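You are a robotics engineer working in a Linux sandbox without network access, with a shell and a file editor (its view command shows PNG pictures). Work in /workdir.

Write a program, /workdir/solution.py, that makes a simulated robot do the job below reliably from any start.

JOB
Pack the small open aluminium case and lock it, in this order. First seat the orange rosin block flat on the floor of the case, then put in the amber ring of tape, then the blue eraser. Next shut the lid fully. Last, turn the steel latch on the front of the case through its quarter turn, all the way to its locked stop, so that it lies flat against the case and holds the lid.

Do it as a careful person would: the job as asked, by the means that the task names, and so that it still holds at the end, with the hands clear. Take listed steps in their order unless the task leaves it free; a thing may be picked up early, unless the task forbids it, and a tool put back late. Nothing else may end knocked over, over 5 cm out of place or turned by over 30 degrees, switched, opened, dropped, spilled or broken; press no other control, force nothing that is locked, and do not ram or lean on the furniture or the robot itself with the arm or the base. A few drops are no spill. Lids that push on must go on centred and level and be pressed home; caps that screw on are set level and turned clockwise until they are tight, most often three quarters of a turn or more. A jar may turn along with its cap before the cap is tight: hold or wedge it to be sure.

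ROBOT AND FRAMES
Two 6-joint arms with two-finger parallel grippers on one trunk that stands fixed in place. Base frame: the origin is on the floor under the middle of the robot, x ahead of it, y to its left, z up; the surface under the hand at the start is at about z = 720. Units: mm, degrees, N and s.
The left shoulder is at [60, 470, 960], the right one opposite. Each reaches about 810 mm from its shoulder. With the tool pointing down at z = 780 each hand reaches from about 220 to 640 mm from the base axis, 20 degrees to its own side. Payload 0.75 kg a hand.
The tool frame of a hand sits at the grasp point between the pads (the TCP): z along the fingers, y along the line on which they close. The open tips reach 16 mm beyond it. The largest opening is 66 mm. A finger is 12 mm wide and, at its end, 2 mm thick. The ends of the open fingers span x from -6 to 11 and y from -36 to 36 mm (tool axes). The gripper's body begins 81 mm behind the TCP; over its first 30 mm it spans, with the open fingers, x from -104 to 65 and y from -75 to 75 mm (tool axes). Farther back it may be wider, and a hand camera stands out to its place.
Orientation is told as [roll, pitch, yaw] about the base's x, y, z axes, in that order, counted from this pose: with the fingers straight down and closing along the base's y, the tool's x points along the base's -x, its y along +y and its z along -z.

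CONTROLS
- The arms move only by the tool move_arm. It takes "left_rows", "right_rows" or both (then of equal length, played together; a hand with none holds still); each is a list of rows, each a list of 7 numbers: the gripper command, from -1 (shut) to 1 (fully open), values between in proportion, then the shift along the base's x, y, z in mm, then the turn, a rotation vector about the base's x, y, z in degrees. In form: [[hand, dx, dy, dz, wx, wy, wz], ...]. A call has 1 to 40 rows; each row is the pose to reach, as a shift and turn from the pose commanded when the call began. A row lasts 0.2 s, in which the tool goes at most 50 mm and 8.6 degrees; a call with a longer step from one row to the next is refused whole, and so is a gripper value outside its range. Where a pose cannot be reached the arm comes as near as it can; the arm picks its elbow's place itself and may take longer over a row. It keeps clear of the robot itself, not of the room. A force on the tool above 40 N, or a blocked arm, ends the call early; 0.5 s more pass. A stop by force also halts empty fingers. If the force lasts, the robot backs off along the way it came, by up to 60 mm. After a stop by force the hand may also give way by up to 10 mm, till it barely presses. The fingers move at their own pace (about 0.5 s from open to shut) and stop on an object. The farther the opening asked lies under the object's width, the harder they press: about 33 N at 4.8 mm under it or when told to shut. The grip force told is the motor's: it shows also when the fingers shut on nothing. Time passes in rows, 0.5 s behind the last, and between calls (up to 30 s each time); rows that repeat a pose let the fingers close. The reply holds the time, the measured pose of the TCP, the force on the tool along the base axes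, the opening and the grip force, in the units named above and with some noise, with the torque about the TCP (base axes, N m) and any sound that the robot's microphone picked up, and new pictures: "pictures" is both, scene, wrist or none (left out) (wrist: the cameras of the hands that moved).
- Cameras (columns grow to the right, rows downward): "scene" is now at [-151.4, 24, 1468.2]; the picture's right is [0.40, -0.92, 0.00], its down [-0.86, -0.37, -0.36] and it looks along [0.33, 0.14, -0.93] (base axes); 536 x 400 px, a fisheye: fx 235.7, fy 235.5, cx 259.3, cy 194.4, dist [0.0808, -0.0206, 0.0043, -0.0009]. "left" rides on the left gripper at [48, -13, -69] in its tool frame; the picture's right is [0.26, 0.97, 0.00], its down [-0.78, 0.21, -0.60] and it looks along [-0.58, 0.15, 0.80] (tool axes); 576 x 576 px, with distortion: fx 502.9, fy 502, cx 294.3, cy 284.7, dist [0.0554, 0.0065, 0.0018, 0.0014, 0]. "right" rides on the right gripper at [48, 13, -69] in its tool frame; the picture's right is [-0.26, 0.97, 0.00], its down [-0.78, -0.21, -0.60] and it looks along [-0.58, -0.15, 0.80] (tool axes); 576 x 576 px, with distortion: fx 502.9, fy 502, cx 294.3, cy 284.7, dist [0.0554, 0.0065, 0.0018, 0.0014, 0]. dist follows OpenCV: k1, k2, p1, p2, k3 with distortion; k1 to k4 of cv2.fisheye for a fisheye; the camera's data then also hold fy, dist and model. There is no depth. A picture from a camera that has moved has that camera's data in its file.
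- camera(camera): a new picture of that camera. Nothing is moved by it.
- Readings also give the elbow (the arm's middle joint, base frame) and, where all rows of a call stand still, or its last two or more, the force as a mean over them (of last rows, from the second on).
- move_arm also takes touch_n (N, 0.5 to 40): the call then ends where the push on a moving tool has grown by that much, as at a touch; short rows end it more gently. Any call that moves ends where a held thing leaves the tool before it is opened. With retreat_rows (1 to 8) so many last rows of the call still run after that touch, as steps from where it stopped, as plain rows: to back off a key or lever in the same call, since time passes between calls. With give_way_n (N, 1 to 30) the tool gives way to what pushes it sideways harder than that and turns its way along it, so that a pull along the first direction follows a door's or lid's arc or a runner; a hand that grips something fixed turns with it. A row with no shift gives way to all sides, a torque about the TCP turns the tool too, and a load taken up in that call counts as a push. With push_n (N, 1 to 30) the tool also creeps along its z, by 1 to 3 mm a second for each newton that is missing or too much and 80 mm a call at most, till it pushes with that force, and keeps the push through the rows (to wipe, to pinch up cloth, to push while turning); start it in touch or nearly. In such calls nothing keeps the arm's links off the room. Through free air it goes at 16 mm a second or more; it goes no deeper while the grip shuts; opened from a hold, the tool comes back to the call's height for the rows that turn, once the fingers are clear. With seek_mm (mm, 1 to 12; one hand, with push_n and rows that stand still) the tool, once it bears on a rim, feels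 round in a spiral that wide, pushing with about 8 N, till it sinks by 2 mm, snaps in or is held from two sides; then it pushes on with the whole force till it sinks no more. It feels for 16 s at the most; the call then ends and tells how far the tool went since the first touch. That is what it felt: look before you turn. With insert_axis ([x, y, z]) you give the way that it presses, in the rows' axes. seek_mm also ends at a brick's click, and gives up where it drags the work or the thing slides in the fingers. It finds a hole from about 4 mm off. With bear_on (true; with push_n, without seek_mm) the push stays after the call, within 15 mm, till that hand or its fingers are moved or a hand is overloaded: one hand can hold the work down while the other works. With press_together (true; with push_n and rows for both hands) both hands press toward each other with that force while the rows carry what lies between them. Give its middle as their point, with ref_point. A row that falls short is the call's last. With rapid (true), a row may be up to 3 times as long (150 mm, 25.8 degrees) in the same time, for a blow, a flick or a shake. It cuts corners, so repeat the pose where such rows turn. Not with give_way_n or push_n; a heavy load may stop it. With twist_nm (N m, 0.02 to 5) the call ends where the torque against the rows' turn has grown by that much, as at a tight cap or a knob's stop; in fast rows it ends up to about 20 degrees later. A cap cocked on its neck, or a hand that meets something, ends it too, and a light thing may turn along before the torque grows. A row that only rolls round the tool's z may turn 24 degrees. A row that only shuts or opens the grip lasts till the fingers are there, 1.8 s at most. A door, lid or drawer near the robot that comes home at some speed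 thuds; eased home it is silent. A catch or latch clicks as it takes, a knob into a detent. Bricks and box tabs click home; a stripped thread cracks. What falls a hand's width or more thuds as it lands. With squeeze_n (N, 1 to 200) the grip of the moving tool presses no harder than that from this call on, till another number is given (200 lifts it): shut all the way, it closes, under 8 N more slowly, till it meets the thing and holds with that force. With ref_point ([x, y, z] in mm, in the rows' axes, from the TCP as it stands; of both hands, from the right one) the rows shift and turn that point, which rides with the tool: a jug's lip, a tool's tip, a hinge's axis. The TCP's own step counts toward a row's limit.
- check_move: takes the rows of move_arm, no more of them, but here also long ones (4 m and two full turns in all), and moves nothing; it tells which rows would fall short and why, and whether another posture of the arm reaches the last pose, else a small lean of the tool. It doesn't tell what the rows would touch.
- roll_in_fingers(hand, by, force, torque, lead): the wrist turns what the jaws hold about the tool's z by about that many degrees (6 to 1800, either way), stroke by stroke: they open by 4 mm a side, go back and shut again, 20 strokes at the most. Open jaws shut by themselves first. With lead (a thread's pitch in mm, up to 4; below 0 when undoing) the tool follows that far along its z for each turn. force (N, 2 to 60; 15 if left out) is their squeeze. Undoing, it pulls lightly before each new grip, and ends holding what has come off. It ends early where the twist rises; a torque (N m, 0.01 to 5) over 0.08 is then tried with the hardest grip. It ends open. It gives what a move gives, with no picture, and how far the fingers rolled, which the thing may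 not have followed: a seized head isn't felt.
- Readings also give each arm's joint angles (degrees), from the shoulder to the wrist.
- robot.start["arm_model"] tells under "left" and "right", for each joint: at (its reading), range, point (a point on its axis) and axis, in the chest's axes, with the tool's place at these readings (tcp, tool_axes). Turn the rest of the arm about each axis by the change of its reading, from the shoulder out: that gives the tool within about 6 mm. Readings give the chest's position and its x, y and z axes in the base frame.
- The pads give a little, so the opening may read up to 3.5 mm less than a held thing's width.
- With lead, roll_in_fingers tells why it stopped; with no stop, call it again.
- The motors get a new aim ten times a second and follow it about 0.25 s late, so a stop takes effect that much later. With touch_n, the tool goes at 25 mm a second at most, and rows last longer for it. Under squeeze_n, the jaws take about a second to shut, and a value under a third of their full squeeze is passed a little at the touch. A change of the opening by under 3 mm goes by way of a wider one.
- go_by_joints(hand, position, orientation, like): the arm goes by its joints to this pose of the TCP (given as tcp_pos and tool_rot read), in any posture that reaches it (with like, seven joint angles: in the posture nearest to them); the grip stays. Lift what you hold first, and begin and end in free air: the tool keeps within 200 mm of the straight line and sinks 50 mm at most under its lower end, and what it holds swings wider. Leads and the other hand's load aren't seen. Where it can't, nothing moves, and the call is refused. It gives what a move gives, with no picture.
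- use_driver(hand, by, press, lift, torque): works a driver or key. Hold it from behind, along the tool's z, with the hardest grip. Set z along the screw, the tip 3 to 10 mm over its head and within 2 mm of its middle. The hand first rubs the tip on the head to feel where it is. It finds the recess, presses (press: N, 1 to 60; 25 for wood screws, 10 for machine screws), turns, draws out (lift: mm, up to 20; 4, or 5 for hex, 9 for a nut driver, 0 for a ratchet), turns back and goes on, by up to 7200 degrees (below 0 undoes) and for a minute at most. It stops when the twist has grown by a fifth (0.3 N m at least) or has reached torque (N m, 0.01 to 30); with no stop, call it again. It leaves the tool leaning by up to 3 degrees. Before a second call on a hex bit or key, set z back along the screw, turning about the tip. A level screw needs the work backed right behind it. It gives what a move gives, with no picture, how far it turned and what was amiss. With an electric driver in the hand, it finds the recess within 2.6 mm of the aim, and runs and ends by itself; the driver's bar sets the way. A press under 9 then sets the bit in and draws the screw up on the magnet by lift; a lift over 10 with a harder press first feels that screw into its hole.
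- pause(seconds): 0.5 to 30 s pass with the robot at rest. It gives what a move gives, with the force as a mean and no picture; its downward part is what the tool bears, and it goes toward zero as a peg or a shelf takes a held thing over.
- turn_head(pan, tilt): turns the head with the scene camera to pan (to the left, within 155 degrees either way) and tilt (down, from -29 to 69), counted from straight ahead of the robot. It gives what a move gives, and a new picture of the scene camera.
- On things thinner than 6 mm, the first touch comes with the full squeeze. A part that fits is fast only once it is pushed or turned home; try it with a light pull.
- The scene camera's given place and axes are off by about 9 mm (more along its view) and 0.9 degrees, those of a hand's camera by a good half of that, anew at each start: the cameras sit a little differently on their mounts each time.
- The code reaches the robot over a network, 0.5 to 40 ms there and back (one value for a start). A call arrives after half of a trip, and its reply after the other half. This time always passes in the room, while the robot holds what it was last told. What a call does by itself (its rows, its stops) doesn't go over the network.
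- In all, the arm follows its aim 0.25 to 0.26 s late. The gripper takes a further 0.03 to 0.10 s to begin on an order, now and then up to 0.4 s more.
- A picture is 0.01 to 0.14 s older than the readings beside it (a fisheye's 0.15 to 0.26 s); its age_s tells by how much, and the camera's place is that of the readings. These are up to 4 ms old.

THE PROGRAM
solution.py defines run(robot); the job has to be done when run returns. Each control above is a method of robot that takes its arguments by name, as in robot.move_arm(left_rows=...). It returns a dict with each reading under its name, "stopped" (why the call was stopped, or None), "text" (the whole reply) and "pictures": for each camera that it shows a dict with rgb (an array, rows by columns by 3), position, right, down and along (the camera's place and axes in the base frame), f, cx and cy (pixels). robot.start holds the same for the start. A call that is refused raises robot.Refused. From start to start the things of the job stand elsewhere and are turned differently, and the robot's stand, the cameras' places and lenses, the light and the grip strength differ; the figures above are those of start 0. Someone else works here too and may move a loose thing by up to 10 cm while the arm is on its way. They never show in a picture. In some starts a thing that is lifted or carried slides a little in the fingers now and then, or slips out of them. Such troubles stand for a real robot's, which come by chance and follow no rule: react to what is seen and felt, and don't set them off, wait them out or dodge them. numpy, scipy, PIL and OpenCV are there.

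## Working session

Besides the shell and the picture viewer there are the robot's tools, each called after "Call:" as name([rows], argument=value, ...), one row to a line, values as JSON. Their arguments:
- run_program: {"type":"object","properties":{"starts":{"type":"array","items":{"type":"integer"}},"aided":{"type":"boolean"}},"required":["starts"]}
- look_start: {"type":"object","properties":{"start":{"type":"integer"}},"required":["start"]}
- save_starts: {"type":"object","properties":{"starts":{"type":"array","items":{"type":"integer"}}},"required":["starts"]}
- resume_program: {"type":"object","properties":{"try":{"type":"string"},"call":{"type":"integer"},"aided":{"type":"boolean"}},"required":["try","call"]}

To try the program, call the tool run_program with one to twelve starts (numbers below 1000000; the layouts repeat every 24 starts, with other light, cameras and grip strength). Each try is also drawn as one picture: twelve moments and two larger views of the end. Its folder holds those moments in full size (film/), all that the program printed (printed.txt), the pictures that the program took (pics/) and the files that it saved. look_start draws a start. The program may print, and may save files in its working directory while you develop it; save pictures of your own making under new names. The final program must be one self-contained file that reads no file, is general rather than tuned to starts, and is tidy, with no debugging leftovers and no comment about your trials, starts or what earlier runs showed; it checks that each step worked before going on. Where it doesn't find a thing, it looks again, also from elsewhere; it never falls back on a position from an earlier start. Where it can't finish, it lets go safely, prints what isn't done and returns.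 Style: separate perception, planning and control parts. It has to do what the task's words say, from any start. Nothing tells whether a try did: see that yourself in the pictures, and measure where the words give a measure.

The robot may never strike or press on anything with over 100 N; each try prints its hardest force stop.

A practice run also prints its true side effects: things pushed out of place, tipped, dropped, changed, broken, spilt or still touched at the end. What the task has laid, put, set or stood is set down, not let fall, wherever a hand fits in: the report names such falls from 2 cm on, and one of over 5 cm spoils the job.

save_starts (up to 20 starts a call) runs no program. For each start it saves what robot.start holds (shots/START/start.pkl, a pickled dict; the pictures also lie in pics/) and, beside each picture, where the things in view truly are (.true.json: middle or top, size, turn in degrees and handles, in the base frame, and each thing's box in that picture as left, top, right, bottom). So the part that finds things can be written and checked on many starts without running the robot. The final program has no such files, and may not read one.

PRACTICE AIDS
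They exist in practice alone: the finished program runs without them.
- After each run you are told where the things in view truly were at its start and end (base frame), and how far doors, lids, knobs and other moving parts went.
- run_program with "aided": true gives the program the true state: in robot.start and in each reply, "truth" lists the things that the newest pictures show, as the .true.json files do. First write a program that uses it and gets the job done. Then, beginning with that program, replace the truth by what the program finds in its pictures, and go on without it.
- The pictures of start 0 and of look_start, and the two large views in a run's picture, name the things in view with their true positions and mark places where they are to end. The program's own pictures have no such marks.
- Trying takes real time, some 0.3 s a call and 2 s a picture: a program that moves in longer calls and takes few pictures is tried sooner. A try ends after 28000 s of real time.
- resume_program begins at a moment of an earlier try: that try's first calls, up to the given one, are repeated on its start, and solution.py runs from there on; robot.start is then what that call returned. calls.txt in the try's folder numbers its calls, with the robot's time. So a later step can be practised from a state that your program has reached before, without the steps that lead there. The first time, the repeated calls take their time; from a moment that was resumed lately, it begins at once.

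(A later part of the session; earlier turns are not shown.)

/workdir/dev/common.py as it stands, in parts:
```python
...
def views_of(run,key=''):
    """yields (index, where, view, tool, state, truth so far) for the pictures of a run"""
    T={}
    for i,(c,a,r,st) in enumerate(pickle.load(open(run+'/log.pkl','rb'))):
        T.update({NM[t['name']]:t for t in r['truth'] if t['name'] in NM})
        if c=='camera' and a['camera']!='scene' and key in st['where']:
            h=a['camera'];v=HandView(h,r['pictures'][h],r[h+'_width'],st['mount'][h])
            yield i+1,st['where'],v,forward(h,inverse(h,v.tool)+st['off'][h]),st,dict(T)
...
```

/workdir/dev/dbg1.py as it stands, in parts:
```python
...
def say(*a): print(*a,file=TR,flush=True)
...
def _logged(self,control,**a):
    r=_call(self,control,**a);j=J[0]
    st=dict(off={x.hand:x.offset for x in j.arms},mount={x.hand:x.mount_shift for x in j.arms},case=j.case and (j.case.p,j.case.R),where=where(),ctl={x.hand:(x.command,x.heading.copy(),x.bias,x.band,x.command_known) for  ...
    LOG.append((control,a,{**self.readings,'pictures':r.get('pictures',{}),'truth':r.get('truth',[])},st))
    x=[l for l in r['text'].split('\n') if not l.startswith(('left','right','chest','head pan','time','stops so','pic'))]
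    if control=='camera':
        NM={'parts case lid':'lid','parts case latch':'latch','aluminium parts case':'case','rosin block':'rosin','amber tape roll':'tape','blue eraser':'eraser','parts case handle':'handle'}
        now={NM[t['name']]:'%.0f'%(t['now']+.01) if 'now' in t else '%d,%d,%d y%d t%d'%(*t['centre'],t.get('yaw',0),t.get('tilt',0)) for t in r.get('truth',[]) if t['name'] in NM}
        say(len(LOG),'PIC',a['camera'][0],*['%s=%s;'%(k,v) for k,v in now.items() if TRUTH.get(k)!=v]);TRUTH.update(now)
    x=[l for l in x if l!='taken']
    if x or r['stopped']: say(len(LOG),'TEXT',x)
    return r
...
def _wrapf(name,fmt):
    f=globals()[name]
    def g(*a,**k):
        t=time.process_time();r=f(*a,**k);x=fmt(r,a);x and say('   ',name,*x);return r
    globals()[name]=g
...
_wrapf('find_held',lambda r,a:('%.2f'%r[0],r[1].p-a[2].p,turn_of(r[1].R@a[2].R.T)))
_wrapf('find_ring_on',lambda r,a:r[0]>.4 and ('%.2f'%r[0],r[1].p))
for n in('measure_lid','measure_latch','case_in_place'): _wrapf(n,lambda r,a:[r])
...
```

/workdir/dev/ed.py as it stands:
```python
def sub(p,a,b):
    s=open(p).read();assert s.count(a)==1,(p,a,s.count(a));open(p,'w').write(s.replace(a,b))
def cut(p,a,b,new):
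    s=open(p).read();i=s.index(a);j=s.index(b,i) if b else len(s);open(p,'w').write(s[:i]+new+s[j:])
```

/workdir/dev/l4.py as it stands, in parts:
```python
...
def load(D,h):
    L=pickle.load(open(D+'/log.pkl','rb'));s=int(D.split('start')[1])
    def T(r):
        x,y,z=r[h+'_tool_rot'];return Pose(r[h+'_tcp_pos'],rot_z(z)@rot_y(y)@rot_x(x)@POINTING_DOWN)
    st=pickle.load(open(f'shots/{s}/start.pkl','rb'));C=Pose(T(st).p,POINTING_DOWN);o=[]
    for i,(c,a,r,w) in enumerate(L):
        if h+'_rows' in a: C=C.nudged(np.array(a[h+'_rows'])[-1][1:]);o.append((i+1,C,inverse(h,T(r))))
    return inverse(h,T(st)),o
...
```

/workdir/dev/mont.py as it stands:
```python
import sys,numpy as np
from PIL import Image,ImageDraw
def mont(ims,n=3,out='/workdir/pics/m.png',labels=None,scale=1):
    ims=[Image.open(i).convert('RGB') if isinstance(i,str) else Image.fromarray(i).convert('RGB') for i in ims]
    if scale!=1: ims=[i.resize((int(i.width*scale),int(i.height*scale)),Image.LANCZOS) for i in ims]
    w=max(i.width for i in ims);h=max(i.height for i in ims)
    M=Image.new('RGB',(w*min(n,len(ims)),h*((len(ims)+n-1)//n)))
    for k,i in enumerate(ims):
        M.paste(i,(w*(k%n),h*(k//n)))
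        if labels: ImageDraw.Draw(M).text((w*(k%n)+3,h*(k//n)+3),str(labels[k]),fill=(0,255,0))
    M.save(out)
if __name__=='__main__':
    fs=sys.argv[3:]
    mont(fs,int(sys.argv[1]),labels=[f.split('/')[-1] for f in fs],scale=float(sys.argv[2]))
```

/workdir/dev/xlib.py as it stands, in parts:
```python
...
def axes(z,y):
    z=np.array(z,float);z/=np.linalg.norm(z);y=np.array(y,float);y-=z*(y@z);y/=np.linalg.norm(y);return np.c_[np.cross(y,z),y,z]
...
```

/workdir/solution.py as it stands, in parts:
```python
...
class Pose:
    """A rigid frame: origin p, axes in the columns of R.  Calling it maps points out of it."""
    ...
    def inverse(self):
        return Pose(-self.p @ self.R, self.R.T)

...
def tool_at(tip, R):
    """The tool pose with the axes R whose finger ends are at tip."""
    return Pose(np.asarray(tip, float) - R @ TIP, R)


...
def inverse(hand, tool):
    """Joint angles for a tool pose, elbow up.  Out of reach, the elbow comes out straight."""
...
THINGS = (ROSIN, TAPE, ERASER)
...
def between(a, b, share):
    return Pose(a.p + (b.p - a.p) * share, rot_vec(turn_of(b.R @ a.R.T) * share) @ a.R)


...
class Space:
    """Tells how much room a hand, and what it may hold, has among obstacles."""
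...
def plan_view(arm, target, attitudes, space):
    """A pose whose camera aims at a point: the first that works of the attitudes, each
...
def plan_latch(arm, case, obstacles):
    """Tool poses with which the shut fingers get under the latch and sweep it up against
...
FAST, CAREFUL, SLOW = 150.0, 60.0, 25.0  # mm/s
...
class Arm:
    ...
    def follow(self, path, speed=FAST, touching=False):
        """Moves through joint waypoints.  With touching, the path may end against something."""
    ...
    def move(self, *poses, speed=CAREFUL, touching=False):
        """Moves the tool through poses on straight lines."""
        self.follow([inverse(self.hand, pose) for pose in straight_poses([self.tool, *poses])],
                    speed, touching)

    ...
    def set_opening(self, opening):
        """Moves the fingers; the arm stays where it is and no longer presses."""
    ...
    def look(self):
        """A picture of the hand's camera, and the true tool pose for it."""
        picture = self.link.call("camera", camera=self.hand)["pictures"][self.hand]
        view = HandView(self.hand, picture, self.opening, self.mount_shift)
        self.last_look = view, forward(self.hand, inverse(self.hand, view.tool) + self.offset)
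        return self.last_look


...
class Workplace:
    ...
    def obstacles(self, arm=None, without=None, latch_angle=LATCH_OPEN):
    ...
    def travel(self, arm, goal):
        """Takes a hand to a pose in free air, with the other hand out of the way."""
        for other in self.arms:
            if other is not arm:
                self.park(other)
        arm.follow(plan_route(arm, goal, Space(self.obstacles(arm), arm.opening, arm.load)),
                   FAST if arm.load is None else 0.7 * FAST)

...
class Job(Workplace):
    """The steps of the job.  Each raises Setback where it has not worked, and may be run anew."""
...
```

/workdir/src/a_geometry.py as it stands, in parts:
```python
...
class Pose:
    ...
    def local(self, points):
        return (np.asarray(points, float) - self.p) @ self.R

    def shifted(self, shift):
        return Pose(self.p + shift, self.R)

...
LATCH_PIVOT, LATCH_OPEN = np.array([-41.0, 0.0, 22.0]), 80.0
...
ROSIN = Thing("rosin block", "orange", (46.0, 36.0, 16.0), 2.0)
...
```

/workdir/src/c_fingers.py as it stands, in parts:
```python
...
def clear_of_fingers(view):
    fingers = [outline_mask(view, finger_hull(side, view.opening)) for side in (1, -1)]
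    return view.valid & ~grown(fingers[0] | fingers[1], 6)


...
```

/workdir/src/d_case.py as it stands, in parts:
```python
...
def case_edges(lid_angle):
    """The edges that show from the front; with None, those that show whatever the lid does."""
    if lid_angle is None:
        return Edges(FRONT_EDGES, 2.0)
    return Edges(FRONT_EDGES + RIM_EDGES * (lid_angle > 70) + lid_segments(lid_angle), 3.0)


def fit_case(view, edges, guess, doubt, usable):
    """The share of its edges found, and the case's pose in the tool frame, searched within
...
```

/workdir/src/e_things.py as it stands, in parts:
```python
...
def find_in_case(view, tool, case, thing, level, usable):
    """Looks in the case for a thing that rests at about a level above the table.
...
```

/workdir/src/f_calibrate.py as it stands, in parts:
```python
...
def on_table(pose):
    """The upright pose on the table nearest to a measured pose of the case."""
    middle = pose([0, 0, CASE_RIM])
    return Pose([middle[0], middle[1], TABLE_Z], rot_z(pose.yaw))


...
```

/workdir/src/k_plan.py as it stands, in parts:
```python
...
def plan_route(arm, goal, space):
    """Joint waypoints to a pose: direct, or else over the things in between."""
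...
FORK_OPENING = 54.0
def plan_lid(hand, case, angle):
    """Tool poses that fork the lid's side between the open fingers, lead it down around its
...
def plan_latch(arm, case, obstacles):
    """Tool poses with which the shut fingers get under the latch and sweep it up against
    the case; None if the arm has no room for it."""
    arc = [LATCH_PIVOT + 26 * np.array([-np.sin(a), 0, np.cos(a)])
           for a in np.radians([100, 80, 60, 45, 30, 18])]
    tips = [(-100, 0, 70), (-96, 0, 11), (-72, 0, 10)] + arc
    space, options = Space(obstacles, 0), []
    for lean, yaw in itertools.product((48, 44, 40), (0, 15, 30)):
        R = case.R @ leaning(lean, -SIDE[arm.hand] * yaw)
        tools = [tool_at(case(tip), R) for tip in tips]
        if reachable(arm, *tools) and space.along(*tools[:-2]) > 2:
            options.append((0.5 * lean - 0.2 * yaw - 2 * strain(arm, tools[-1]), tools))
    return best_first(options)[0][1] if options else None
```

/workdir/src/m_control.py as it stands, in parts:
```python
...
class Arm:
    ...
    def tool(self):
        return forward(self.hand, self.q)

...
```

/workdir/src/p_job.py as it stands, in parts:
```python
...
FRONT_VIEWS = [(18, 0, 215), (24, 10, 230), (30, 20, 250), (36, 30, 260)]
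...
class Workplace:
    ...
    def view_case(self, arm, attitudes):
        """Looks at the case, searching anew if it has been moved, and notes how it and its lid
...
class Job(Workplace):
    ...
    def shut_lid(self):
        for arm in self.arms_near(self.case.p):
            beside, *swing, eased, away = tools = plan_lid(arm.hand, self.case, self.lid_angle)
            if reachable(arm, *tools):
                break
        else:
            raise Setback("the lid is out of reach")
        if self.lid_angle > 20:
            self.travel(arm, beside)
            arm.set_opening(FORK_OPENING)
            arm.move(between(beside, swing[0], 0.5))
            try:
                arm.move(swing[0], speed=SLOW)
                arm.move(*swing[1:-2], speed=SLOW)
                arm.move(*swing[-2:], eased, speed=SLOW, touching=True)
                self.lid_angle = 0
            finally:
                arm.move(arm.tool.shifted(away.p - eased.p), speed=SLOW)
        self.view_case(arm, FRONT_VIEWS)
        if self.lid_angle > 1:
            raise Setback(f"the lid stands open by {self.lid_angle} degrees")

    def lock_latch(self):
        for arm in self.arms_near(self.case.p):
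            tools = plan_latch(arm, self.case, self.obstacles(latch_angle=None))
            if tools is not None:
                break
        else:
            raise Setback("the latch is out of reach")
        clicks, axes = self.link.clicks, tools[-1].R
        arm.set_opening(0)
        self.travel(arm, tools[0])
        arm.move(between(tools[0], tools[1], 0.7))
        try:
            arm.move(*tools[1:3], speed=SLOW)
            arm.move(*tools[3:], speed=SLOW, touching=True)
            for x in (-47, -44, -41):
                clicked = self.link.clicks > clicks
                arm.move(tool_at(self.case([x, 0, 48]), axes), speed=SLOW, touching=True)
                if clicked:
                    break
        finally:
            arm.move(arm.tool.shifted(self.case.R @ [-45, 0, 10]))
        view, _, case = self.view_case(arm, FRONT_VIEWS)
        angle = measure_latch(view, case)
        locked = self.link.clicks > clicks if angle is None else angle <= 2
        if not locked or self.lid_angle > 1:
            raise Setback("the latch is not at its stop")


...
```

Call:
run_program(starts=[1,3,4,8], aided=true)

```text
start 1: the program ran to its end; ended at 366 s after 132 calls; force stops 0; side effects: none; picture: runs/014_start1/film.png
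truly, at the start (base frame, mm): rosin block middle [375.0, -84.0, 728.0], turned 167.0 degrees; parts case top [470.0, 0.0, 723.0], turned -90.0 degrees; amber tape roll middle [390.0, 49.0, 726.0], turned -16.0 degrees; blue eraser middle [397.0, 167.0, 724.0], turned 9.0 degrees; parts case lid middle [537.0, 0.0, 805.0], turned to 100.0 degrees (shut 0.0, open 100.0); parts case latch middle [415.0, 0.0, 743.0], turned to 80.0 degrees (shut 0.0, open 80.0); parts case handle middle [554.0, 0.0, 817.0], turned to 0.0 degrees (shut 0.0, open 178.0); aluminium parts case middle [470.0, 0.0, 745.0], turned -90.0 degrees; navy curtain middle [574.0, -482.0, 1033.0], its own corners [[554.0, -649.0, 153.0], [583.0, -308.0, 154.0], [587.0, -305.0, 1910.0], [569.0, -650.0, 1910.0]], 2% lying open; alcohol bottle cap middle [719.0, -152.0, 822.0], turned 72.0 degrees
truly, at the end (base frame, mm): parts case lid middle [478.0, -4.0, 792.0], turned to -0.0 degrees (shut 0.0, open 100.0); parts case latch middle [436.0, -1.0, 756.0], turned to 0.1 degrees (shut 0.0, open 80.0); repair book cover middle [595.0, 338.0, 734.0], turned to -0.0 degrees (shut 0.0, open 180.0); repair book middle [595.0, 338.0, 727.0], turned 86.0 degrees; navy curtain middle [574.0, -482.0, 1033.0], its own corners [[554.0, -649.0, 153.0], [583.0, -308.0, 154.0], [587.0, -305.0, 1910.0], [569.0, -650.0, 1910.0]], 2% lying open; heating mat plug middle [490.0, 640.0, 753.0], turned 90.0 degrees; glass screen guard middle [602.0, 171.0, 720.0], turned 142.0 degrees; parts case handle middle [463.0, -3.0, 806.0], turned to -0.0 degrees (shut 0.0, open 178.0); aluminium parts case middle [478.0, -4.0, 745.0], turned -94.0 degrees; white wiping rag middle [693.0, 213.0, 724.0], its own corners [[693.0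, 114.0, 721.0], [629.0, 206.0, 721.0], [696.0, 307.0, 721.0], [631.0, 221.0, 723.0]], 58% lying open; toothpick pot cap middle [709.0, -226.0, 784.0], turned 90.0 degrees; desk lamp cord middle [711.0, 427.0, 731.0]
truly, parts that move: parts case lid turns from 0 (shut) to 100 (open) degrees: 100 at the start, -0 to 100 on the way, -0 at the end; parts case latch turns from 0 (shut) to 80 (open) degrees: 80 at the start, 0.1 to 80 on the way, 0.1 at the end; parts case handle turns from 0 (shut) to 178 (open) degrees: 0 at the start, 0 to 0.2 on the way, -0 at the end; repair book cover turns from 0 (shut) to 180 (open) degrees: -0 at the start, -0 to -0 on the way, -0 at the end; nipper handle turns from 0 (shut) to 28 (open) degrees: -0 at the start, -0 to -0 on the way, -0 at the end
The case is packed, shut and locked.

start 3: the program ran to its end; ended at 321 s after 123 calls; force stops 0; side effects: none; picture: runs/014_start3/film.png
truly, at the start (base frame, mm): rosin block middle [365.0, -151.0, 728.0], turned 128.0 degrees; blue eraser middle [291.0, 154.0, 724.0], turned 113.0 degrees; parts case lid middle [537.0, -50.0, 805.0], turned to 100.0 degrees (shut 0.0, open 100.0); parts case latch middle [415.0, -50.0, 743.0], turned to 80.0 degrees (shut 0.0, open 80.0); parts case handle middle [554.0, -50.0, 817.0], turned to 0.0 degrees (shut 0.0, open 178.0); aluminium parts case middle [470.0, -50.0, 745.0], turned -90.0 degrees; glass screen guard middle [602.0, 121.0, 720.0], turned 142.0 degrees; repair book cover middle [595.0, 288.0, 734.0], turned to -0.0 degrees (shut 0.0, open 180.0); sealed cleaner tin middle [679.0, 23.0, 788.0], turned 83.0 degrees; repair book middle [595.0, 288.0, 727.0], turned 86.0 degrees; navy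 curtain middle [574.0, -532.0, 1033.0], its own corners [[554.0, -699.0, 153.0], [583.0, -358.0, 154.0], [587.0, -355.0, 1910.0], [569.0, -700.0, 1910.0]], 2% lying open
truly, at the end (base frame, mm): amber tape roll middle [482.0, -40.0, 745.0], turned 29.0 degrees; blue eraser middle [486.0, -35.0, 755.0], turned 10.0 degrees; parts case lid middle [479.0, -45.0, 792.0], turned to -0.0 degrees (shut 0.0, open 100.0); steel parts dish middle [540.0, 405.0, 728.0], turned 90.0 degrees; heating mat plug middle [490.0, 590.0, 753.0], turned 90.0 degrees; repair book cover middle [595.0, 288.0, 734.0], turned to -0.0 degrees (shut 0.0, open 180.0); repair book middle [595.0, 288.0, 727.0], turned 86.0 degrees; navy curtain middle [574.0, -532.0, 1033.0], its own corners [[554.0, -699.0, 153.0], [583.0, -358.0, 154.0], [587.0, -355.0, 1910.0], [569.0, -700.0, 1910.0]], 2% lying open; desk lamp plug middle [620.0, 470.0, 753.0], turned 90.0 degrees; aluminium parts case middle [479.0, -45.0, 745.0], turned -85.0 degrees; glass screen guard middle [602.0, 121.0, 720.0], turned 142.0 degrees; toothpick pot cap middle [709.0, -276.0, 784.0], turned 90.0 degrees; desk lamp cord middle [711.0, 377.0, 731.0]
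truly, parts that move: parts case lid turns from 0 (shut) to 100 (open) degrees: 100 at the start, -0 to 100 on the way, -0 at the end; parts case latch turns from 0 (shut) to 80 (open) degrees: 80 at the start, 0.1 to 80 on the way, 0.1 at the end; parts case handle turns from 0 (shut) to 178 (open) degrees: 0 at the start, 0 to 0.1 on the way, -0 at the end; repair book cover turns from 0 (shut) to 180 (open) degrees: -0 at the start, -0 to -0 on the way, -0 at the end; nipper handle turns from 0 (shut) to 28 (open) degrees: -0 at the start, -0 to -0 on the way, -0 at the end; lamp swivel turns from -70 (shut) to 70 (open) degrees: -0 at the start, -0 to -0 on the way, -0 at the end; lamp lower arm turns from -15 (shut) to 35 (open) degrees: -0 at the start, -0 to -0 on the way, -0 at the end
The case is packed, shut and locked.

start 4: the program ran to its end; ended at 390 s after 152 calls; force stops 0; side effects: none; picture: runs/014_start4/film.png
truly, at the start (base frame, mm): rosin block middle [321.0, -284.0, 728.0], turned -64.0 degrees; parts case top [470.0, -50.0, 723.0], turned -90.0 degrees; amber tape roll middle [384.0, 76.0, 726.0], turned 50.0 degrees; blue eraser middle [263.0, 35.0, 724.0], turned 82.0 degrees; parts case lid middle [537.0, -50.0, 805.0], turned to 100.0 degrees (shut 0.0, open 100.0); parts case latch middle [415.0, -50.0, 743.0], turned to 80.0 degrees (shut 0.0, open 80.0); navy curtain middle [574.0, -532.0, 1033.0], its own corners [[554.0, -699.0, 153.0], [583.0, -358.0, 154.0], [587.0, -355.0, 1910.0], [569.0, -700.0, 1910.0]], 2% lying open; aluminium parts case middle [470.0, -50.0, 745.0], turned -90.0 degrees; toothpick pot cap middle [709.0, -276.0, 784.0], turned 90.0 degrees; alcohol bottle cap middle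 [719.0, -202.0, 822.0], turned 72.0 degrees; toothpick middle [700.0, -279.0, 753.0], turned 90.0 degrees; toothpick middle [704.0, -272.0, 753.0], turned 90.0 degrees; toothpick middle [706.0, -280.0, 753.0], turned 90.0 degrees; toothpick middle [705.0, -265.0, 753.0], turned 90.0 degrees; toothpick middle [714.0, -286.0, 753.0], turned 90.0 degrees; toothpick pot middle [709.0, -276.0, 752.0], turned 90.0 degrees
truly, at the end (base frame, mm): rosin block middle [476.0, -43.0, 731.0], turned 92.0 degrees; parts case top [478.0, -45.0, 723.0], turned -87.0 degrees; amber tape roll middle [482.0, -42.0, 745.0], turned 18.0 degrees; blue eraser middle [482.0, -42.0, 755.0], turned 2.0 degrees; parts case lid middle [478.0, -45.0, 792.0], turned to -0.0 degrees (shut 0.0, open 100.0); parts case latch middle [436.0, -47.0, 756.0], turned to 0.1 degrees (shut 0.0, open 80.0); steel parts dish middle [540.0, 405.0, 728.0], turned 90.0 degrees; repair book cover middle [595.0, 288.0, 734.0], turned to -0.0 degrees (shut 0.0, open 180.0); heating mat plug middle [490.0, 590.0, 753.0], turned 90.0 degrees; repair book middle [595.0, 288.0, 727.0], turned 86.0 degrees; parts case handle middle [463.0, -46.0, 806.0], turned to -0.0 degrees (shut 0.0, open 178.0); navy curtain middle [574.0, -532.0, 1033.0], its own corners [[554.0, -699.0, 153.0], [583.0, -358.0, 154.0], [587.0, -355.0, 1910.0], [569.0, -700.0, 1910.0]], 2% lying open; aluminium parts case middle [478.0, -45.0, 745.0], turned -87.0 degrees; glass screen guard middle [602.0, 121.0, 720.0], turned 142.0 degrees; toothpick pot cap middle [709.0, -276.0, 784.0], turned 90.0 degrees; desk lamp cord middle [711.0, 377.0, 731.0]
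truly, parts that move: parts case lid turns from 0 (shut) to 100 (open) degrees: 100 at the start, -0 to 100 on the way, -0 at the end; parts case latch turns from 0 (shut) to 80 (open) degrees: 80 at the start, 0.1 to 80 on the way, 0.1 at the end; repair book cover turns from 0 (shut) to 180 (open) degrees: -0 at the start, -0 to -0 on the way, -0 at the end; parts case handle turns from 0 (shut) to 178 (open) degrees: 0 at the start, 0 to 0.1 on the way, -0 at the end; nipper handle turns from 0 (shut) to 28 (open) degrees: -0 at the start, -0 to -0 on the way, -0 at the end
the eraser is no longer where it was; trying again
The case is packed, shut and locked.

start 8: the program ran to its end; ended at 364 s after 135 calls; force stops 0; side effects: none; picture: runs/014_start8/film.png
truly, at the start (base frame, mm): rosin block middle [266.0, -82.0, 728.0], turned -7.0 degrees; parts case top [420.0, 0.0, 723.0], turned -90.0 degrees; amber tape roll middle [328.0, 35.0, 726.0], turned -133.0 degrees; blue eraser middle [258.0, 160.0, 724.0], turned 36.0 degrees; parts case lid middle [487.0, 0.0, 805.0], turned to 100.0 degrees (shut 0.0, open 100.0); parts case latch middle [365.0, 0.0, 743.0], turned to 80.0 degrees (shut 0.0, open 80.0); parts case handle middle [504.0, 0.0, 817.0], turned to 0.0 degrees (shut 0.0, open 178.0); aluminium parts case middle [420.0, 0.0, 745.0], turned -90.0 degrees
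truly, at the end (base frame, mm): parts case lid middle [435.0, 2.0, 792.0], turned to -0.0 degrees (shut 0.0, open 100.0); parts case latch middle [393.0, 4.0, 756.0], turned to 0.1 degrees (shut 0.0, open 80.0); steel parts dish middle [490.0, 455.0, 728.0], turned 90.0 degrees; repair book cover middle [545.0, 338.0, 734.0], turned to -0.0 degrees (shut 0.0, open 180.0); repair book middle [545.0, 338.0, 727.0], turned 86.0 degrees; navy curtain middle [524.0, -482.0, 1033.0], its own corners [[504.0, -649.0, 153.0], [533.0, -308.0, 154.0], [537.0, -305.0, 1910.0], [519.0, -650.0, 1910.0]], 2% lying open; glass screen guard middle [552.0, 171.0, 720.0], turned 142.0 degrees; heating mat plug middle [440.0, 640.0, 753.0], turned 90.0 degrees; parts case handle middle [420.0, 2.0, 806.0], turned to -0.0 degrees (shut 0.0, open 178.0); toothpick pot cap middle [659.0, -226.0, 784.0], turned 90.0 degrees; aluminium parts case middle [435.0, 2.0, 745.0], turned -93.0 degrees; white wiping rag middle [643.0, 213.0, 724.0], its own corners [[643.0, 114.0, 721.0], [579.0, 206.0, 721.0], [646.0, 307.0, 721.0], [581.0, 221.0, 723.0]], 58% lying open; desk lamp cord middle [661.0, 427.0, 731.0]; alcohol bottle cap middle [669.0, -152.0, 822.0], turned 72.0 degrees; alcohol bottle middle [669.0, -152.0, 766.0], turned 72.0 degrees; sealed cleaner tin middle [629.0, 73.0, 788.0], turned 83.0 degrees
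truly, parts that move: parts case lid turns from 0 (shut) to 100 (open) degrees: 100 at the start, -0 to 100 on the way, -0 at the end; parts case latch turns from 0 (shut) to 80 (open) degrees: 80 at the start, 0.1 to 80 on the way, 0.1 at the end; parts case handle turns from 0 (shut) to 178 (open) degrees: 0 at the start, 0 to 0.1 on the way, -0 at the end; repair book cover turns from 0 (shut) to 180 (open) degrees: -0 at the start, -0 to -0 on the way, -0 at the end; nipper handle turns from 0 (shut) to 28 (open) degrees: -0 at the start, -0 to -0 on the way, -0 at the end; lamp lower arm turns from -15 (shut) to 35 (open) degrees: -0 at the start, -0 to -0 on the way, -0 at the end
The case is packed, shut and locked.
```

```bash
cd /workdir && cat > dev/sm.py <<'EOF'
import sys,re,glob,numpy as np
for d in sorted(sum((glob.glob(f'runs/{a}*') for a in sys.argv[1:]),[]),key=lambda x:(x[5:8],int(re.findall(r'start(\d+)',x)[0]))):
    L=open(d+'/trace.txt').read().split('\n');t='\n'.join(L)
    f=lambda p:re.findall(p,t)
    def ms(key):
        m=[np.array(l.split('miss [')[1].split(']')[0].split(),float) for l in L if re.search(key,l) and 'miss [' in l]
        return np.array(m) if m else np.zeros((1,3))
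    held=[l for l in L if 'find_held' in l]
    hs=[float(l.split()[1]) for l in held];hv=[np.array(re.sub(r'[\[\]]',' ',l).split()[2:],float) for l in held]
    ins=[];cur=None
    for l in L:
        if 'let_go' in l: cur=[];ins.append(cur)
        elif re.search('close_in|shut_lid',l): cur=None
        elif cur is not None and 'PIC' in l: cur.append(0)
        elif cur and re.search('find_in_case',l): cur[-1]=max(cur[-1],int(100*float(re.search(r' (\d\.\d\d)',l)[1])))
    print(d[5:].replace('start',''),'mnt',*[x[2:] for x in f(r'mount .*\] (\S+)')],'| case',min(f(r'fit_case (\S+)'),default='')[2:],'cal',max(np.array(f(r'calibrate .*\[(.*)\]')[-1].split(),float)),
      '| held',min(hs,default=0),*(np.abs(hv).max(0)[[0,2,4]] if hv else []),'| take %.1f low %.1f'%(np.abs(ms(r' take to')[:,:2]).max(),np.abs(ms('lower to')[:,:2]).max()),'| in',*['/'.join(map(str,x)) for x in ins],
      '| latch',*f(r'measure_latch (\S+)'),''.join(x[0] for x in f(r'heard: (\w+)')),'| rosin',f(r'rosin=\S+,(\d+) y\S+ (t\d+)')[-1],'case',*['%s,%s,%d'%(a,b,int(c)+90) for a,b,c in f(r'case=(\S+),(\S+),\d+ y(\S+)')])
    for l in L:
        if re.search('SETBACK|Error',l): print('     ',l[:170])
EOF
python3 dev/sm.py 014; grep -v park runs/014_start8/trace.txt | tail -34 | cut -c1-170
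```

```text
014_1 mnt 75 76 80 | case 87 cal 1.4 | held 0.72 1.2 5.0 8.8 | take 2.8 low 2.3 | in 0/0 0 0 | latch -1 tc | rosin ('731', 't0') case 470,0,0 473,-4,-3 478,-4,-4
014_3 mnt 70 71 71 93 | case 78 cal 1.4 | held 0.89 2.0 4.1 1.2 | take 1.3 low 2.6 | in 0 0 0 | latch -1 tc | rosin ('731', 't0') case 470,-50,0 474,-46,5 479,-45,5
014_4 mnt 87 73 73 | case 85 cal 1.5 | held 0.83 1.6 2.1 1.4 | take 3.0 low 2.6 | in 0 0 0 | latch -1 tc | rosin ('731', 't0') case 470,-50,0 474,-46,3 478,-45,3
      SETBACK the eraser is no longer where it was
014_8 mnt 70 70 83 | case 81 cal 1.6 | held 0.53 1.5 5.4 13.4 | take 3.1 low 2.2 | in 0/0/0 0 0 | latch -1 tc | rosin ('731', 't0') case 420,0,0 420,2,-1 435,2,-3
105 282s l set_in_case/lower to [424.8  -3.6 745.9] miss [ 1.5 -2.2  8.6] w 15.0
107 285s l set_in_case/let_go to [425.5  -4.5 785. ] miss [-1.4 -0.9  1.7] w 21.7
109 288s l locate/view_case/travel to [339.7  -5.6 886.5] miss [ 1.6 -0.4  2.7] w 65.7
110 PIC l tape=417,-6,745 y-124 t0; eraser=422,-4,755 y178 t0;
    fit_case 0.85
    measure_lid 100
    find_lying eraser 0.43 [ 648.9 -266.8  724. ] 86
    find_lying eraser 0.52 [432.2  -6.1 743. ] -3
    find_lying eraser 0.67 [427.3  -6.2 755.3] -2
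112 303s l shut_lid/travel to [495.1  92.4 830.5] miss [ 0.6  2.7 -1.7] w 65.7
114 306s l shut_lid to [495.1  67.4 830.5] miss [ 1.1  2.  -1.3] w 53.7
115 308s l shut_lid to [495.1  42.4 830.5] miss [-0.5  0.1 -1.4] w 53.7
117 320s l shut_lid to [418.7  29.5 813.4] miss [-0.9  2.3 -1.2] w 53.8
118 323s l shut_lid to [406.5  35.4 796. ] miss [-0.6 -0.  -0.8] w 53.8
119 TEXT ['heard: thud']
119 326s l shut_lid to [405.8  82.3 795.3] miss [-3.   0.7 -4. ] w 53.7
121 333s l shut_lid/view_case/travel to [319.9 -30.7 839.1] miss [-3.   1.1  1. ] w 65.6
122 PIC l rosin=418,-2,731 y-91 t0; tape=417,-4,745 y-125 t0; eraser=421,-2,755 y177 t0; lid=0; case=420,2,745 y-91 t0;
    fit_case 0.89
    measure_lid 0
124 338s l lock_latch/travel to [324.7   1.5 790. ] miss [-0.1  0.7 -1. ] w 0.1
125 340s l lock_latch to [327.5   1.4 748.7] miss [ 0.5 -2.2 -0.1] w 0.1
126 343s l lock_latch to [352.7   0.8 730. ] miss [-2.3 -1.7  0.1] w 0.1
127 348s l lock_latch to [375.6   0.3 766.7] miss [1.  0.4 0.2] w 0.1
128 349s l lock_latch to [377.6   0.2 768. ] miss [2.9 2.  0.8] w 0.1
129 350s l lock_latch to [380.6   0.2 768. ] miss [ 1.5  0.1 -0.7] w 0.1
130 TEXT ['heard: click']
130 352s l lock_latch to [383.6   0.1 768. ] miss [1.7 0.6 0. ] w 0.1
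131 354s l lock_latch to [340.4   1.7 778. ] miss [ 1.6  4.3 -2.6] w 0.1
133 359s l lock_latch/view_case/travel to [319.  -29.2 839.1] miss [1.9 1.1 0.9] w 66.0
134 PIC l rosin=433,-3,731 y-93 t0; tape=432,-4,745 y-127 t0; eraser=436,-3,755 y175 t0; latch=0; case=435,2,745 y-93 t0;
    fit_case 0.91
    measure_lid 0
    measure_latch -1
```

```bash
cd /workdir && sed -n 118,126p runs/014_start8/calls.txt | cut -c1-100; cat > dev/mk.py <<'EOF'
"""mk.py run call script: builds solution.py that restores the job's state of that call"""
import sys,pickle,glob,numpy as np
run,call,script=sys.argv[1],int(sys.argv[2]),sys.argv[3]
L=pickle.load(open(f'runs/{run}/log.pkl','rb'));st=L[call][3];st['ctl']=L[call-1][3]['ctl']
print(L[call-1][0],L[call-1][3]['where'])
s=''.join(open(f).read() for f in sorted(glob.glob('src/*.py')))
s+=f'''
import pickle
def restore(robot):
    st=pickle.loads({pickle.dumps(st)!r})
    job=Job(robot);job.case=Pose(*st['case']);job.lid_angle=st['lid'];N={{t.name:t for t in THINGS}}
    job.packed={{N[n]:Pose(*v) for n,v in st['packed'].items()}}
    job.lying={{N[n]:Pose(*v) for n,v in st.get('lying',{{}}).items()}}
    for a in job.arms:
        a.offset=st['off'][a.hand];a.mount_shift=st['mount'][a.hand]
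        a.command,a.heading,a.bias,a.band,a.command_known=st['ctl'][a.hand]
        if a.hand in st['load']: n,p,R=st['load'][a.hand];a.load=N[n],Pose(p,R)
    return job
'''
open('solution.py','w').write(s+open(script).read()+open('dev/dbg1.py').read())
EOF
cat > dev/r1.py <<'EOF'
def run(robot):
    job=restore(robot);arm,o=job.arms
    tools=plan_latch(arm,job.case,job.obstacles(latch_angle=None));axes=tools[-1].R
    say('lean',180-tools[-1].tilt,axes[:,2])
    arm.set_opening(0);job.travel(arm,tools[0]);arm.move(between(tools[0],tools[1],.7))
    arm.move(*tools[1:3],speed=SLOW)
    g=plan_view(o,job.case([-50,0,50]),[(30,90,260),(24,90,260),(20,80,260)],Space(job.obstacles(o),66));o.follow([inverse('right',g)]);o.look()
    for t in tools[3:]+[tool_at(job.case([x,0,48]),axes) for x in (-47,-44,-41)]:
        arm.move(t,speed=SLOW,touching=True);o.look()
EOF
python3 dev/mk.py 014_start8 122 dev/r1.py
```

```text
118 322.6 s move_arm
119 326.4 s move_arm
120 327.5 s move_arm
121 333.0 s move_arm
122 333.0 s camera
123 335.1 s move_arm
124 337.9 s move_arm
125 340.1 s move_arm
126 343.2 s move_arm
camera shut_lid/view_case
```

Call:
resume_program(try="014_start8", call=122, aided=true)

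```text
start 8: the program ran to its end; ended at 362 s after 24 calls; force stops 0; side effects: none; picture: runs/015_start8/film.png
truly, at the start (base frame, mm): rosin block middle [266.0, -82.0, 728.0], turned -7.0 degrees; parts case top [420.0, 0.0, 723.0], turned -90.0 degrees; amber tape roll middle [328.0, 35.0, 726.0], turned -133.0 degrees; blue eraser middle [258.0, 160.0, 724.0], turned 36.0 degrees; parts case lid middle [487.0, 0.0, 805.0], turned to 100.0 degrees (shut 0.0, open 100.0); parts case latch middle [365.0, 0.0, 743.0], turned to 80.0 degrees (shut 0.0, open 80.0); parts case handle middle [504.0, 0.0, 817.0], turned to 0.0 degrees (shut 0.0, open 178.0); aluminium parts case middle [420.0, 0.0, 745.0], turned -90.0 degrees
truly, at the end (base frame, mm): parts case lid middle [435.0, 2.0, 792.0], turned to -0.0 degrees (shut 0.0, open 100.0); parts case latch middle [393.0, 3.0, 756.0], turned to 0.1 degrees (shut 0.0, open 80.0); parts case handle middle [420.0, 2.0, 806.0], turned to -0.0 degrees (shut 0.0, open 178.0); aluminium parts case middle [435.0, 2.0, 745.0], turned -92.0 degrees; glass screen guard middle [552.0, 171.0, 720.0], turned 142.0 degrees; sealed cleaner tin middle [629.0, 73.0, 788.0], turned 83.0 degrees; phone display middle [677.0, 67.0, 792.0], turned 173.0 degrees; alcohol bottle cap middle [669.0, -152.0, 822.0], turned 72.0 degrees; alcohol bottle middle [669.0, -152.0, 766.0], turned 72.0 degrees; toothpick pot cap middle [659.0, -226.0, 784.0], turned 90.0 degrees; white wiping rag middle [643.0, 213.0, 724.0], its own corners [[643.0, 114.0, 721.0], [579.0, 206.0, 721.0], [646.0, 307.0, 721.0], [581.0, 221.0, 723.0]], 58% lying open; nipper handle middle [687.0, 140.0, 728.0], turned to -0.0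 degrees (shut 0.0, open 28.0); black flex board middle [708.0, 136.0, 721.0], turned 90.0 degrees; repair book middle [545.0, 338.0, 727.0], turned 86.0 degrees; repair book cover middle [545.0, 338.0, 734.0], turned to -0.0 degrees (shut 0.0, open 180.0); steel probe middle [762.0, 45.0, 722.0], turned 60.0 degrees
truly, parts that move: parts case lid turns from 0 (shut) to 100 (open) degrees: 100 at the start, -0 to 100 on the way, -0 at the end; parts case latch turns from 0 (shut) to 80 (open) degrees: 80 at the start, 0.1 to 80 on the way, 0.1 at the end; parts case handle turns from 0 (shut) to 178 (open) degrees: 0 at the start, 0 to 0.1 on the way, -0 at the end; repair book cover turns from 0 (shut) to 180 (open) degrees: -0 at the start, -0 to -0 on the way, -0 at the end; nipper handle turns from 0 (shut) to 28 (open) degrees: -0 at the start, -0 to -0 on the way, -0 at the end
```

```bash
cd /workdir && cat runs/015_start8/trace.txt | sed -E 's/(rosin|tape|eraser)=[^;]*; ?//g' | cut -c1-120; python3 dev/mont.py 4 0.7 $(ls runs/015_start8/pics/*right.png | tail -7 | sed -n '1p;3p;5p;7p')
```

```text
lean 40.0 [ 0.5 -0.3 -0.8]
2 337s l travel to [324.7   1.5 790. ] miss [-0.1  1.3 -0.8] w 0.0
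3 339s l  to [327.5   1.4 748.7] miss [ 0.3 -1.4 -0.1] w 0.0
4 342s l  to [352.7   0.8 730. ] miss [-2.  -1.8  0. ] w 0.0
5 347s r  to [ 337.3 -138.9  825. ] miss [ 2.9 -0.1  2.5] w 65.8
6 PIC r lid=0; latch=80; case=429,1,745 y-91 t0; handle=0;
7 349s l  to [358.1   0.7 737.5] miss [0.9 0.4 1. ] w 0.0
8 PIC r latch=66; case=434,2,745 y-92 t0;
9 351s l  to [358.1   0.7 746.5] miss [ 0.7  2.4 -2.7] w 0.0
10 PIC r case=435,2,745 y-92 t0;
11 353s l  to [361.1   0.6 755. ] miss [ 1.7 -0.7 -0.2] w 0.0
12 PIC r latch=53;
13 355s l  to [365.3   0.5 760.4] miss [ 0.2  1.2 -2.1] w 0.0
14 PIC r latch=46;
15 356s l  to [370.7   0.4 764.5] miss [ 3.2 -1.4  2.1] w 0.0
16 PIC r latch=28;
17 358s l  to [375.6   0.3 766.7] miss [1.2 0.3 0.2] w 0.0
18 PIC r latch=23;
19 359s l  to [377.6   0.2 768. ] miss [ 0.9 -0.2  0.8] w 0.0
20 PIC r latch=20;
21 361s l  to [380.6   0.2 768. ] miss [ 1.6  0.8 -0.1] w 0.0
22 PIC r latch=15;
23 TEXT ['heard: click']
23 362s l  to [383.6   0.1 768. ] miss [1.7 1.1 0.1] w 0.0
24 PIC r latch=0;
```

View /workdir/pics/m.png

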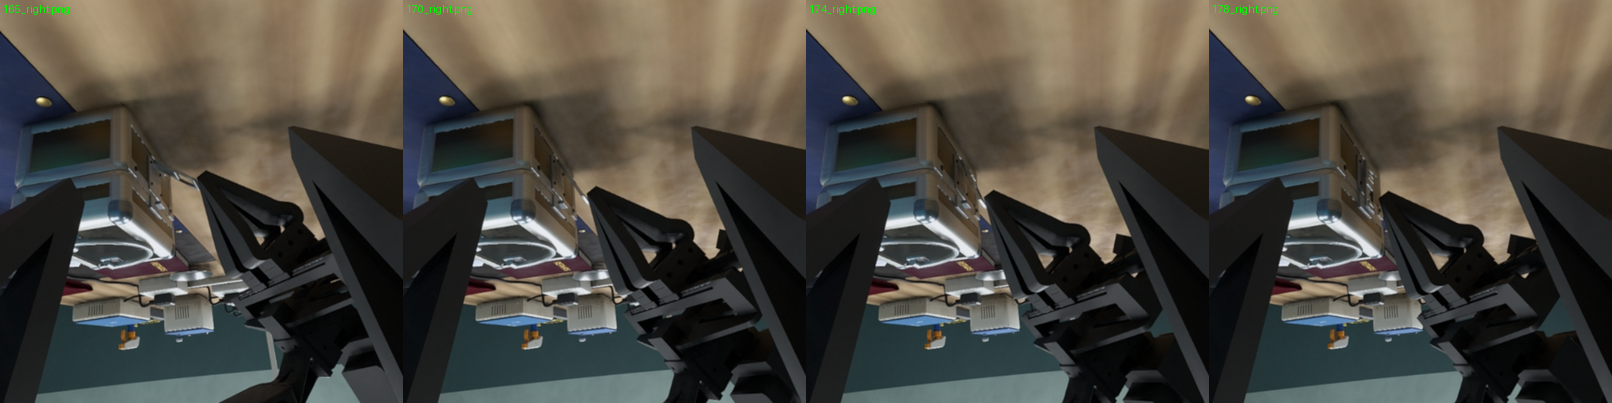

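```bash
cd /workdir && cat > /tmp/e.py <<'EOF'
exec(open('dev/ed.py').read())
cut('src/k_plan.py','    arc = [LATCH_PIVOT','    space, options','''    tips = [(x, 0, z) for x, z in ((-100, 70), (-96, 10), (-83, 9), (-76, 21), (-70, 32),
                                   (-62, 41), (-54, 46))]
''')
sub('src/k_plan.py','*tools[:-2]) > 2','*tools[:-1]) > 2')
cut('src/p_job.py','            for x in (-47, -44','        finally:\n            arm.move(arm.tool.shifted(self.case.R','''            for x in range(-50, -31, 3):
                if self.link.clicks == clicks:
                    arm.move(tool_at(self.case([x, 0, 48]), axes), speed=SLOW, touching=True)
''')
sub('dev/dbg1.py',"_wrapf('find_ring_on',lambda r,a:r[0]>.4 and ('%.2f'%r[0],r[1].p))","_wrapf('find_in_case',lambda r,a:r[0]>.4 and ('%.2f'%r[0],r[1].p))")
sub('dev/dbg1.py',"lid=j.lid_angle,","lid=j.lid_angle,lying={t.name:(p.p,p.R) for t,p in j.lying.items()},")
EOF
python3 /tmp/e.py; grep -n -A12 "let_go" runs/014_start8/trace.txt | head -24 | cut -c1-130;  grep -B6 "shut_lid/travel" runs/014_start1/trace.txt | grep PIC
cat > dev/r1.py <<'EOF'
def run(robot):
    job=restore(robot);arm,o=job.arms
    beside,*rest=plan_lid(arm.hand,job.case,100)
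    job.travel(arm,beside);arm.set_opening(FORK_OPENING)
    g=plan_view(o,job.case([0,20,70]),[(40,10,260),(40,20,260),(35,25,260)],Space(job.obstacles(o),66));o.follow(plan_route(o,g,Space(job.obstacles(o),66)));o.look()
    for ts in (rest[:1],rest[1:5],rest[5:9],rest[9:-4],rest[-4:-2],rest[-2:-1],rest[-1:]):
        arm.move(*ts,speed=SLOW,touching=True);o.look()
    job.lid_angle=0;job.view_case(arm,FRONT_VIEWS);job.lock_latch()
EOF
```

```text
81:53 165s r set_in_case/let_go to [427.2  -2.7 785. ] miss [-0.8  1.1  1. ] w 41.6
82-55 173s r locate/view_case/travel to [341.3   0.4 874.6] miss [-0.7 -2.  -3.3] w 65.6
83-56 PIC r rosin=415,0,731 y-90 t0;
84-    fit_case 0.85
85-    measure_lid 100
86-    find_lying ring of tape 0.79 [333.4  35.8 726.2] -1
87-58 186s r locate/view_case/travel/park to [ 292.2 -340.   875.8] miss [ 0.5  1.7 -2.3] w 65.6
88-59 194s l locate/view_case/travel to [339.6  -3.  886.5] miss [-1.3  2.8 -0.3] w 66.0
89-60 PIC l
90-    fit_case 0.85
91-    measure_lid 100
92-    find_lying ring of tape 0.64 [333.9  33.2 726. ] -15
93-    find_lying eraser 0.41 [441.5 -98.4 724. ] 90
--
118:80 234s l set_in_case/let_go to [421.4  -3.6 785. ] miss [-0.4 -2.5  1.6] w 46.8
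119-82 237s l locate/view_case/travel to [339.9  -5.6 886.5] miss [ 1.5 -0.7  1.2] w 65.5
120-83 PIC l rosin=418,-4,731 y-90 t0; tape=416,-2,745 y-124 t0;
121-    fit_case 0.86
122-    measure_lid 100
123-    find_ring_on 0.90 [-5. -2. 25.]
124-    find_lying eraser 0.42 [ 647.9 -266.6  724. ] 85
125-    plan_pick ('left', 'lean 15', 33.6) True
126-84 248s l close_in/travel to [284.1 181.5 775.7] miss [ 1.8 -0.  -1.4] w 65.5
127-85 PIC l
108 PIC l tape=477,-4,745 y8 t0; eraser=477,-7,755 y0 t0;
```

```bash
cd /workdir && python3 dev/mk.py 014_start1 108 dev/r1.py; cat > dev/s7.py <<'EOF'
from common import *
ims=[]
for run in sys.argv[1:]:
  for i,w,v,tool,st,T in views_of('runs/'+run,'locate/view_case'):
    if st['packed']: continue
    us=clear_of_fingers(v)
    sh,p=fit_case(v,case_edges(100),tool.inverse()@Pose(*st['case']),(12,3),us)
    c=on_table(tool@p);e=c.local(tool(v.mount.p))
    print(i,round(sh,2),e,find_in_case(v,tool,c,ROSIN,3,us)[0])
    ims.append(v.rgb.astype(np.uint8)[60:360,150:450])
mont(ims,6,scale=.9)
EOF
python3 dev/s7.py 014_start8 014_start1 014_start3 014_start4
```

```text
camera locate/view_case
56 0.85 [-124.56    4.17  249.3 ] 0.27050054435014115
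60 0.85 [-120.66   -3.88  255.16] 0.35510838785986554
57 0.89 [-128.41  -12.85  251.6 ] 0.4196307177118324
62 0.89 [-120.88   34.52  253.91] 0.9093463456939944
56 0.85 [-113.49    0.21  258.41] 0.7283605164518361
70 0.9 [-108.02  -30.43  262.8 ] 0.9192166746896184
```

View /workdir/pics/m.png

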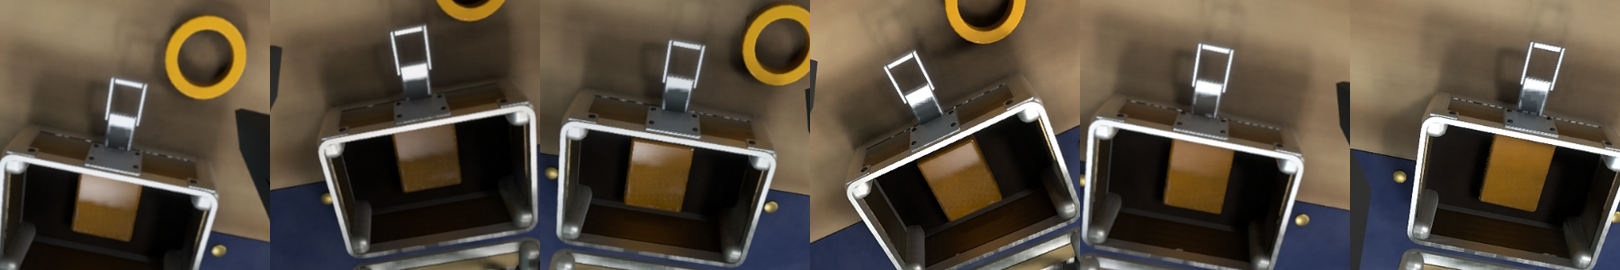

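Call:
resume_program(try="014_start1", call=108, aided=true)

```text
start 1: the program ran to its end; ended at 371 s after 34 calls; force stops 0; side effects: none; picture: runs/016_start1/film.png
truly, at the start (base frame, mm): rosin block middle [375.0, -84.0, 728.0], turned 167.0 degrees; parts case top [470.0, 0.0, 723.0], turned -90.0 degrees; amber tape roll middle [390.0, 49.0, 726.0], turned -16.0 degrees; blue eraser middle [397.0, 167.0, 724.0], turned 9.0 degrees; parts case lid middle [537.0, 0.0, 805.0], turned to 100.0 degrees (shut 0.0, open 100.0); parts case latch middle [415.0, 0.0, 743.0], turned to 80.0 degrees (shut 0.0, open 80.0); parts case handle middle [554.0, 0.0, 817.0], turned to 0.0 degrees (shut 0.0, open 178.0); aluminium parts case middle [470.0, 0.0, 745.0], turned -90.0 degrees; navy curtain middle [574.0, -482.0, 1033.0], its own corners [[554.0, -649.0, 153.0], [583.0, -308.0, 154.0], [587.0, -305.0, 1910.0], [569.0, -650.0, 1910.0]], 2% lying open; alcohol bottle cap middle [719.0, -152.0, 822.0], turned 72.0 degrees
truly, at the end (base frame, mm): parts case lid middle [472.0, 13.0, 792.0], turned to -0.0 degrees (shut 0.0, open 100.0); parts case latch middle [430.0, 19.0, 756.0], turned to 0.1 degrees (shut 0.0, open 80.0); parts case handle middle [457.0, 16.0, 806.0], turned to -0.0 degrees (shut 0.0, open 178.0); aluminium parts case middle [472.0, 13.0, 745.0], turned -98.0 degrees; glass screen guard middle [602.0, 171.0, 720.0], turned 142.0 degrees; sealed cleaner tin middle [679.0, 73.0, 788.0], turned 83.0 degrees; navy curtain middle [574.0, -482.0, 1033.0], its own corners [[554.0, -649.0, 153.0], [583.0, -308.0, 154.0], [587.0, -305.0, 1910.0], [569.0, -650.0, 1910.0]], 2% lying open; phone display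 middle [727.0, 67.0, 792.0], turned 173.0 degrees; alcohol bottle cap middle [719.0, -152.0, 822.0], turned 72.0 degrees; alcohol bottle middle [719.0, -152.0, 766.0], turned 72.0 degrees; white wiping rag middle [693.0, 213.0, 724.0], its own corners [[693.0, 114.0, 721.0], [629.0, 206.0, 721.0], [696.0, 307.0, 721.0], [631.0, 221.0, 723.0]], 58% lying open; toothpick pot cap middle [709.0, -226.0, 784.0], turned 90.0 degrees; nipper handle middle [737.0, 140.0, 728.0], turned to -0.0 degrees (shut 0.0, open 28.0); repair book cover middle [595.0, 338.0, 734.0], turned to -0.0 degrees (shut 0.0, open 180.0); black flex board middle [758.0, 136.0, 721.0], turned 90.0 degrees
truly, parts that move: parts case lid turns from 0 (shut) to 100 (open) degrees: 100 at the start, -0 to 100 on the way, -0 at the end; parts case latch turns from 0 (shut) to 80 (open) degrees: 80 at the start, 0.1 to 80 on the way, 0.1 at the end; parts case handle turns from 0 (shut) to 178 (open) degrees: 0 at the start, 0 to 0.1 on the way, -0 at the end; repair book cover turns from 0 (shut) to 180 (open) degrees: -0 at the start, -0 to -0 on the way, -0 at the end; nipper handle turns from 0 (shut) to 28 (open) degrees: -0 at the start, -0 to -0 on the way, -0 at the end; lamp lower arm turns from -15 (shut) to 35 (open) degrees: -0 at the start, -0 to -0 on the way, -0 at the end
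```

```bash
cd /workdir && cat runs/016_start1/trace.txt | sed -E 's/(rosin|tape|eraser)=[^;]*; ?//g' | cut -c1-120; python3 dev/mont.py 4 0.7 $(ls runs/016_start1/pics/*right.png | tail -7 | sed -n '2p;4p;5p;6p')
```

```text
2 306s l travel to [537.7  94.4 830.5] miss [-0.3  1.7 -0.1] w 66.0
4 312s r  to [317.7  19.7 825.4] miss [-3.8 -2.6 -3.6] w 65.8
5 PIC r lid=100; latch=80; handle=0; case=470,0,745 y-90 t0;
6 316s l  to [538.   44.4 830.5] miss [-0.1  2.9 -5. ] w 53.7
7 PIC r
8 321s l  to [508.5  39.4 835.8] miss [ 0.4  3.  -2.9] w 53.7
9 PIC r lid=86;
10 325s l  to [479.6  34.5 827.4] miss [ 0.8  2.8 -3.3] w 53.7
11 PIC r lid=58;
12 329s l  to [461.6  31.2 813.4] miss [ 0.9  2.8 -1.3] w 54.2
13 PIC r lid=35; case=472,-3,745 y-92 t0;
14 332s l  to [452.2  29.5 801.1] miss [-0.5  2.6 -2.9] w 53.9
15 PIC r lid=9; case=474,-5,745 y-93 t0;
16 333s l  to [449.4  37.  796. ] miss [-2.9 -1.5 -1.8] w 53.0
17 PIC r lid=4;
18 TEXT ['heard: thud']
18 336s l  to [449.2  84.  796. ] miss [-2.4  0.2 -3.9] w 54.1
19 PIC r lid=0; case=469,14,745 y-99 t0;
21 342s r view_case/travel/park to [ 292.2 -340.   875.8] miss [-2.  -3.1 -3.8] w 65.8
22 348s l view_case/travel to [363.1 -25.1 834.3] miss [-2.1  2.8 -3.8] w 66.0
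23 PIC l
    fit_case 0.92
    measure_lid 0
25 353s l lock_latch/travel to [367.4  30.8 790. ] miss [-2.1 -0.2 -2.9] w 0.0
26 355s l lock_latch to [370.1  30.4 748. ] miss [-1.6  1.5 -2.1] w 0.0
27 358s l lock_latch to [384.2  28.5 729. ] miss [-0.7  1.5 -1.2] w 0.0
28 362s l lock_latch to [412.9  24.4 766. ] miss [-1.5  0.1 -1.2] w 0.0
29 364s l lock_latch to [416.9  23.9 768. ] miss [-0.7 -0.1 -0.5] w 0.0
30 TEXT ['heard: click']
30 365s l lock_latch to [419.8  23.4 768. ] miss [-2.1  0.4 -0.9] w 0.0
31 367s l lock_latch to [373.1  30.2 777.1] miss [-0.1  0.8  0.8] w 0.0
33 371s l lock_latch/view_case/travel to [361.1  -5.9 834.3] miss [ 0.9  1.9 -1.3] w 65.6
34 PIC l latch=0; case=472,13,745 y-98 t0;
    fit_case 0.93
    measure_lid 0
    measure_latch -1
```

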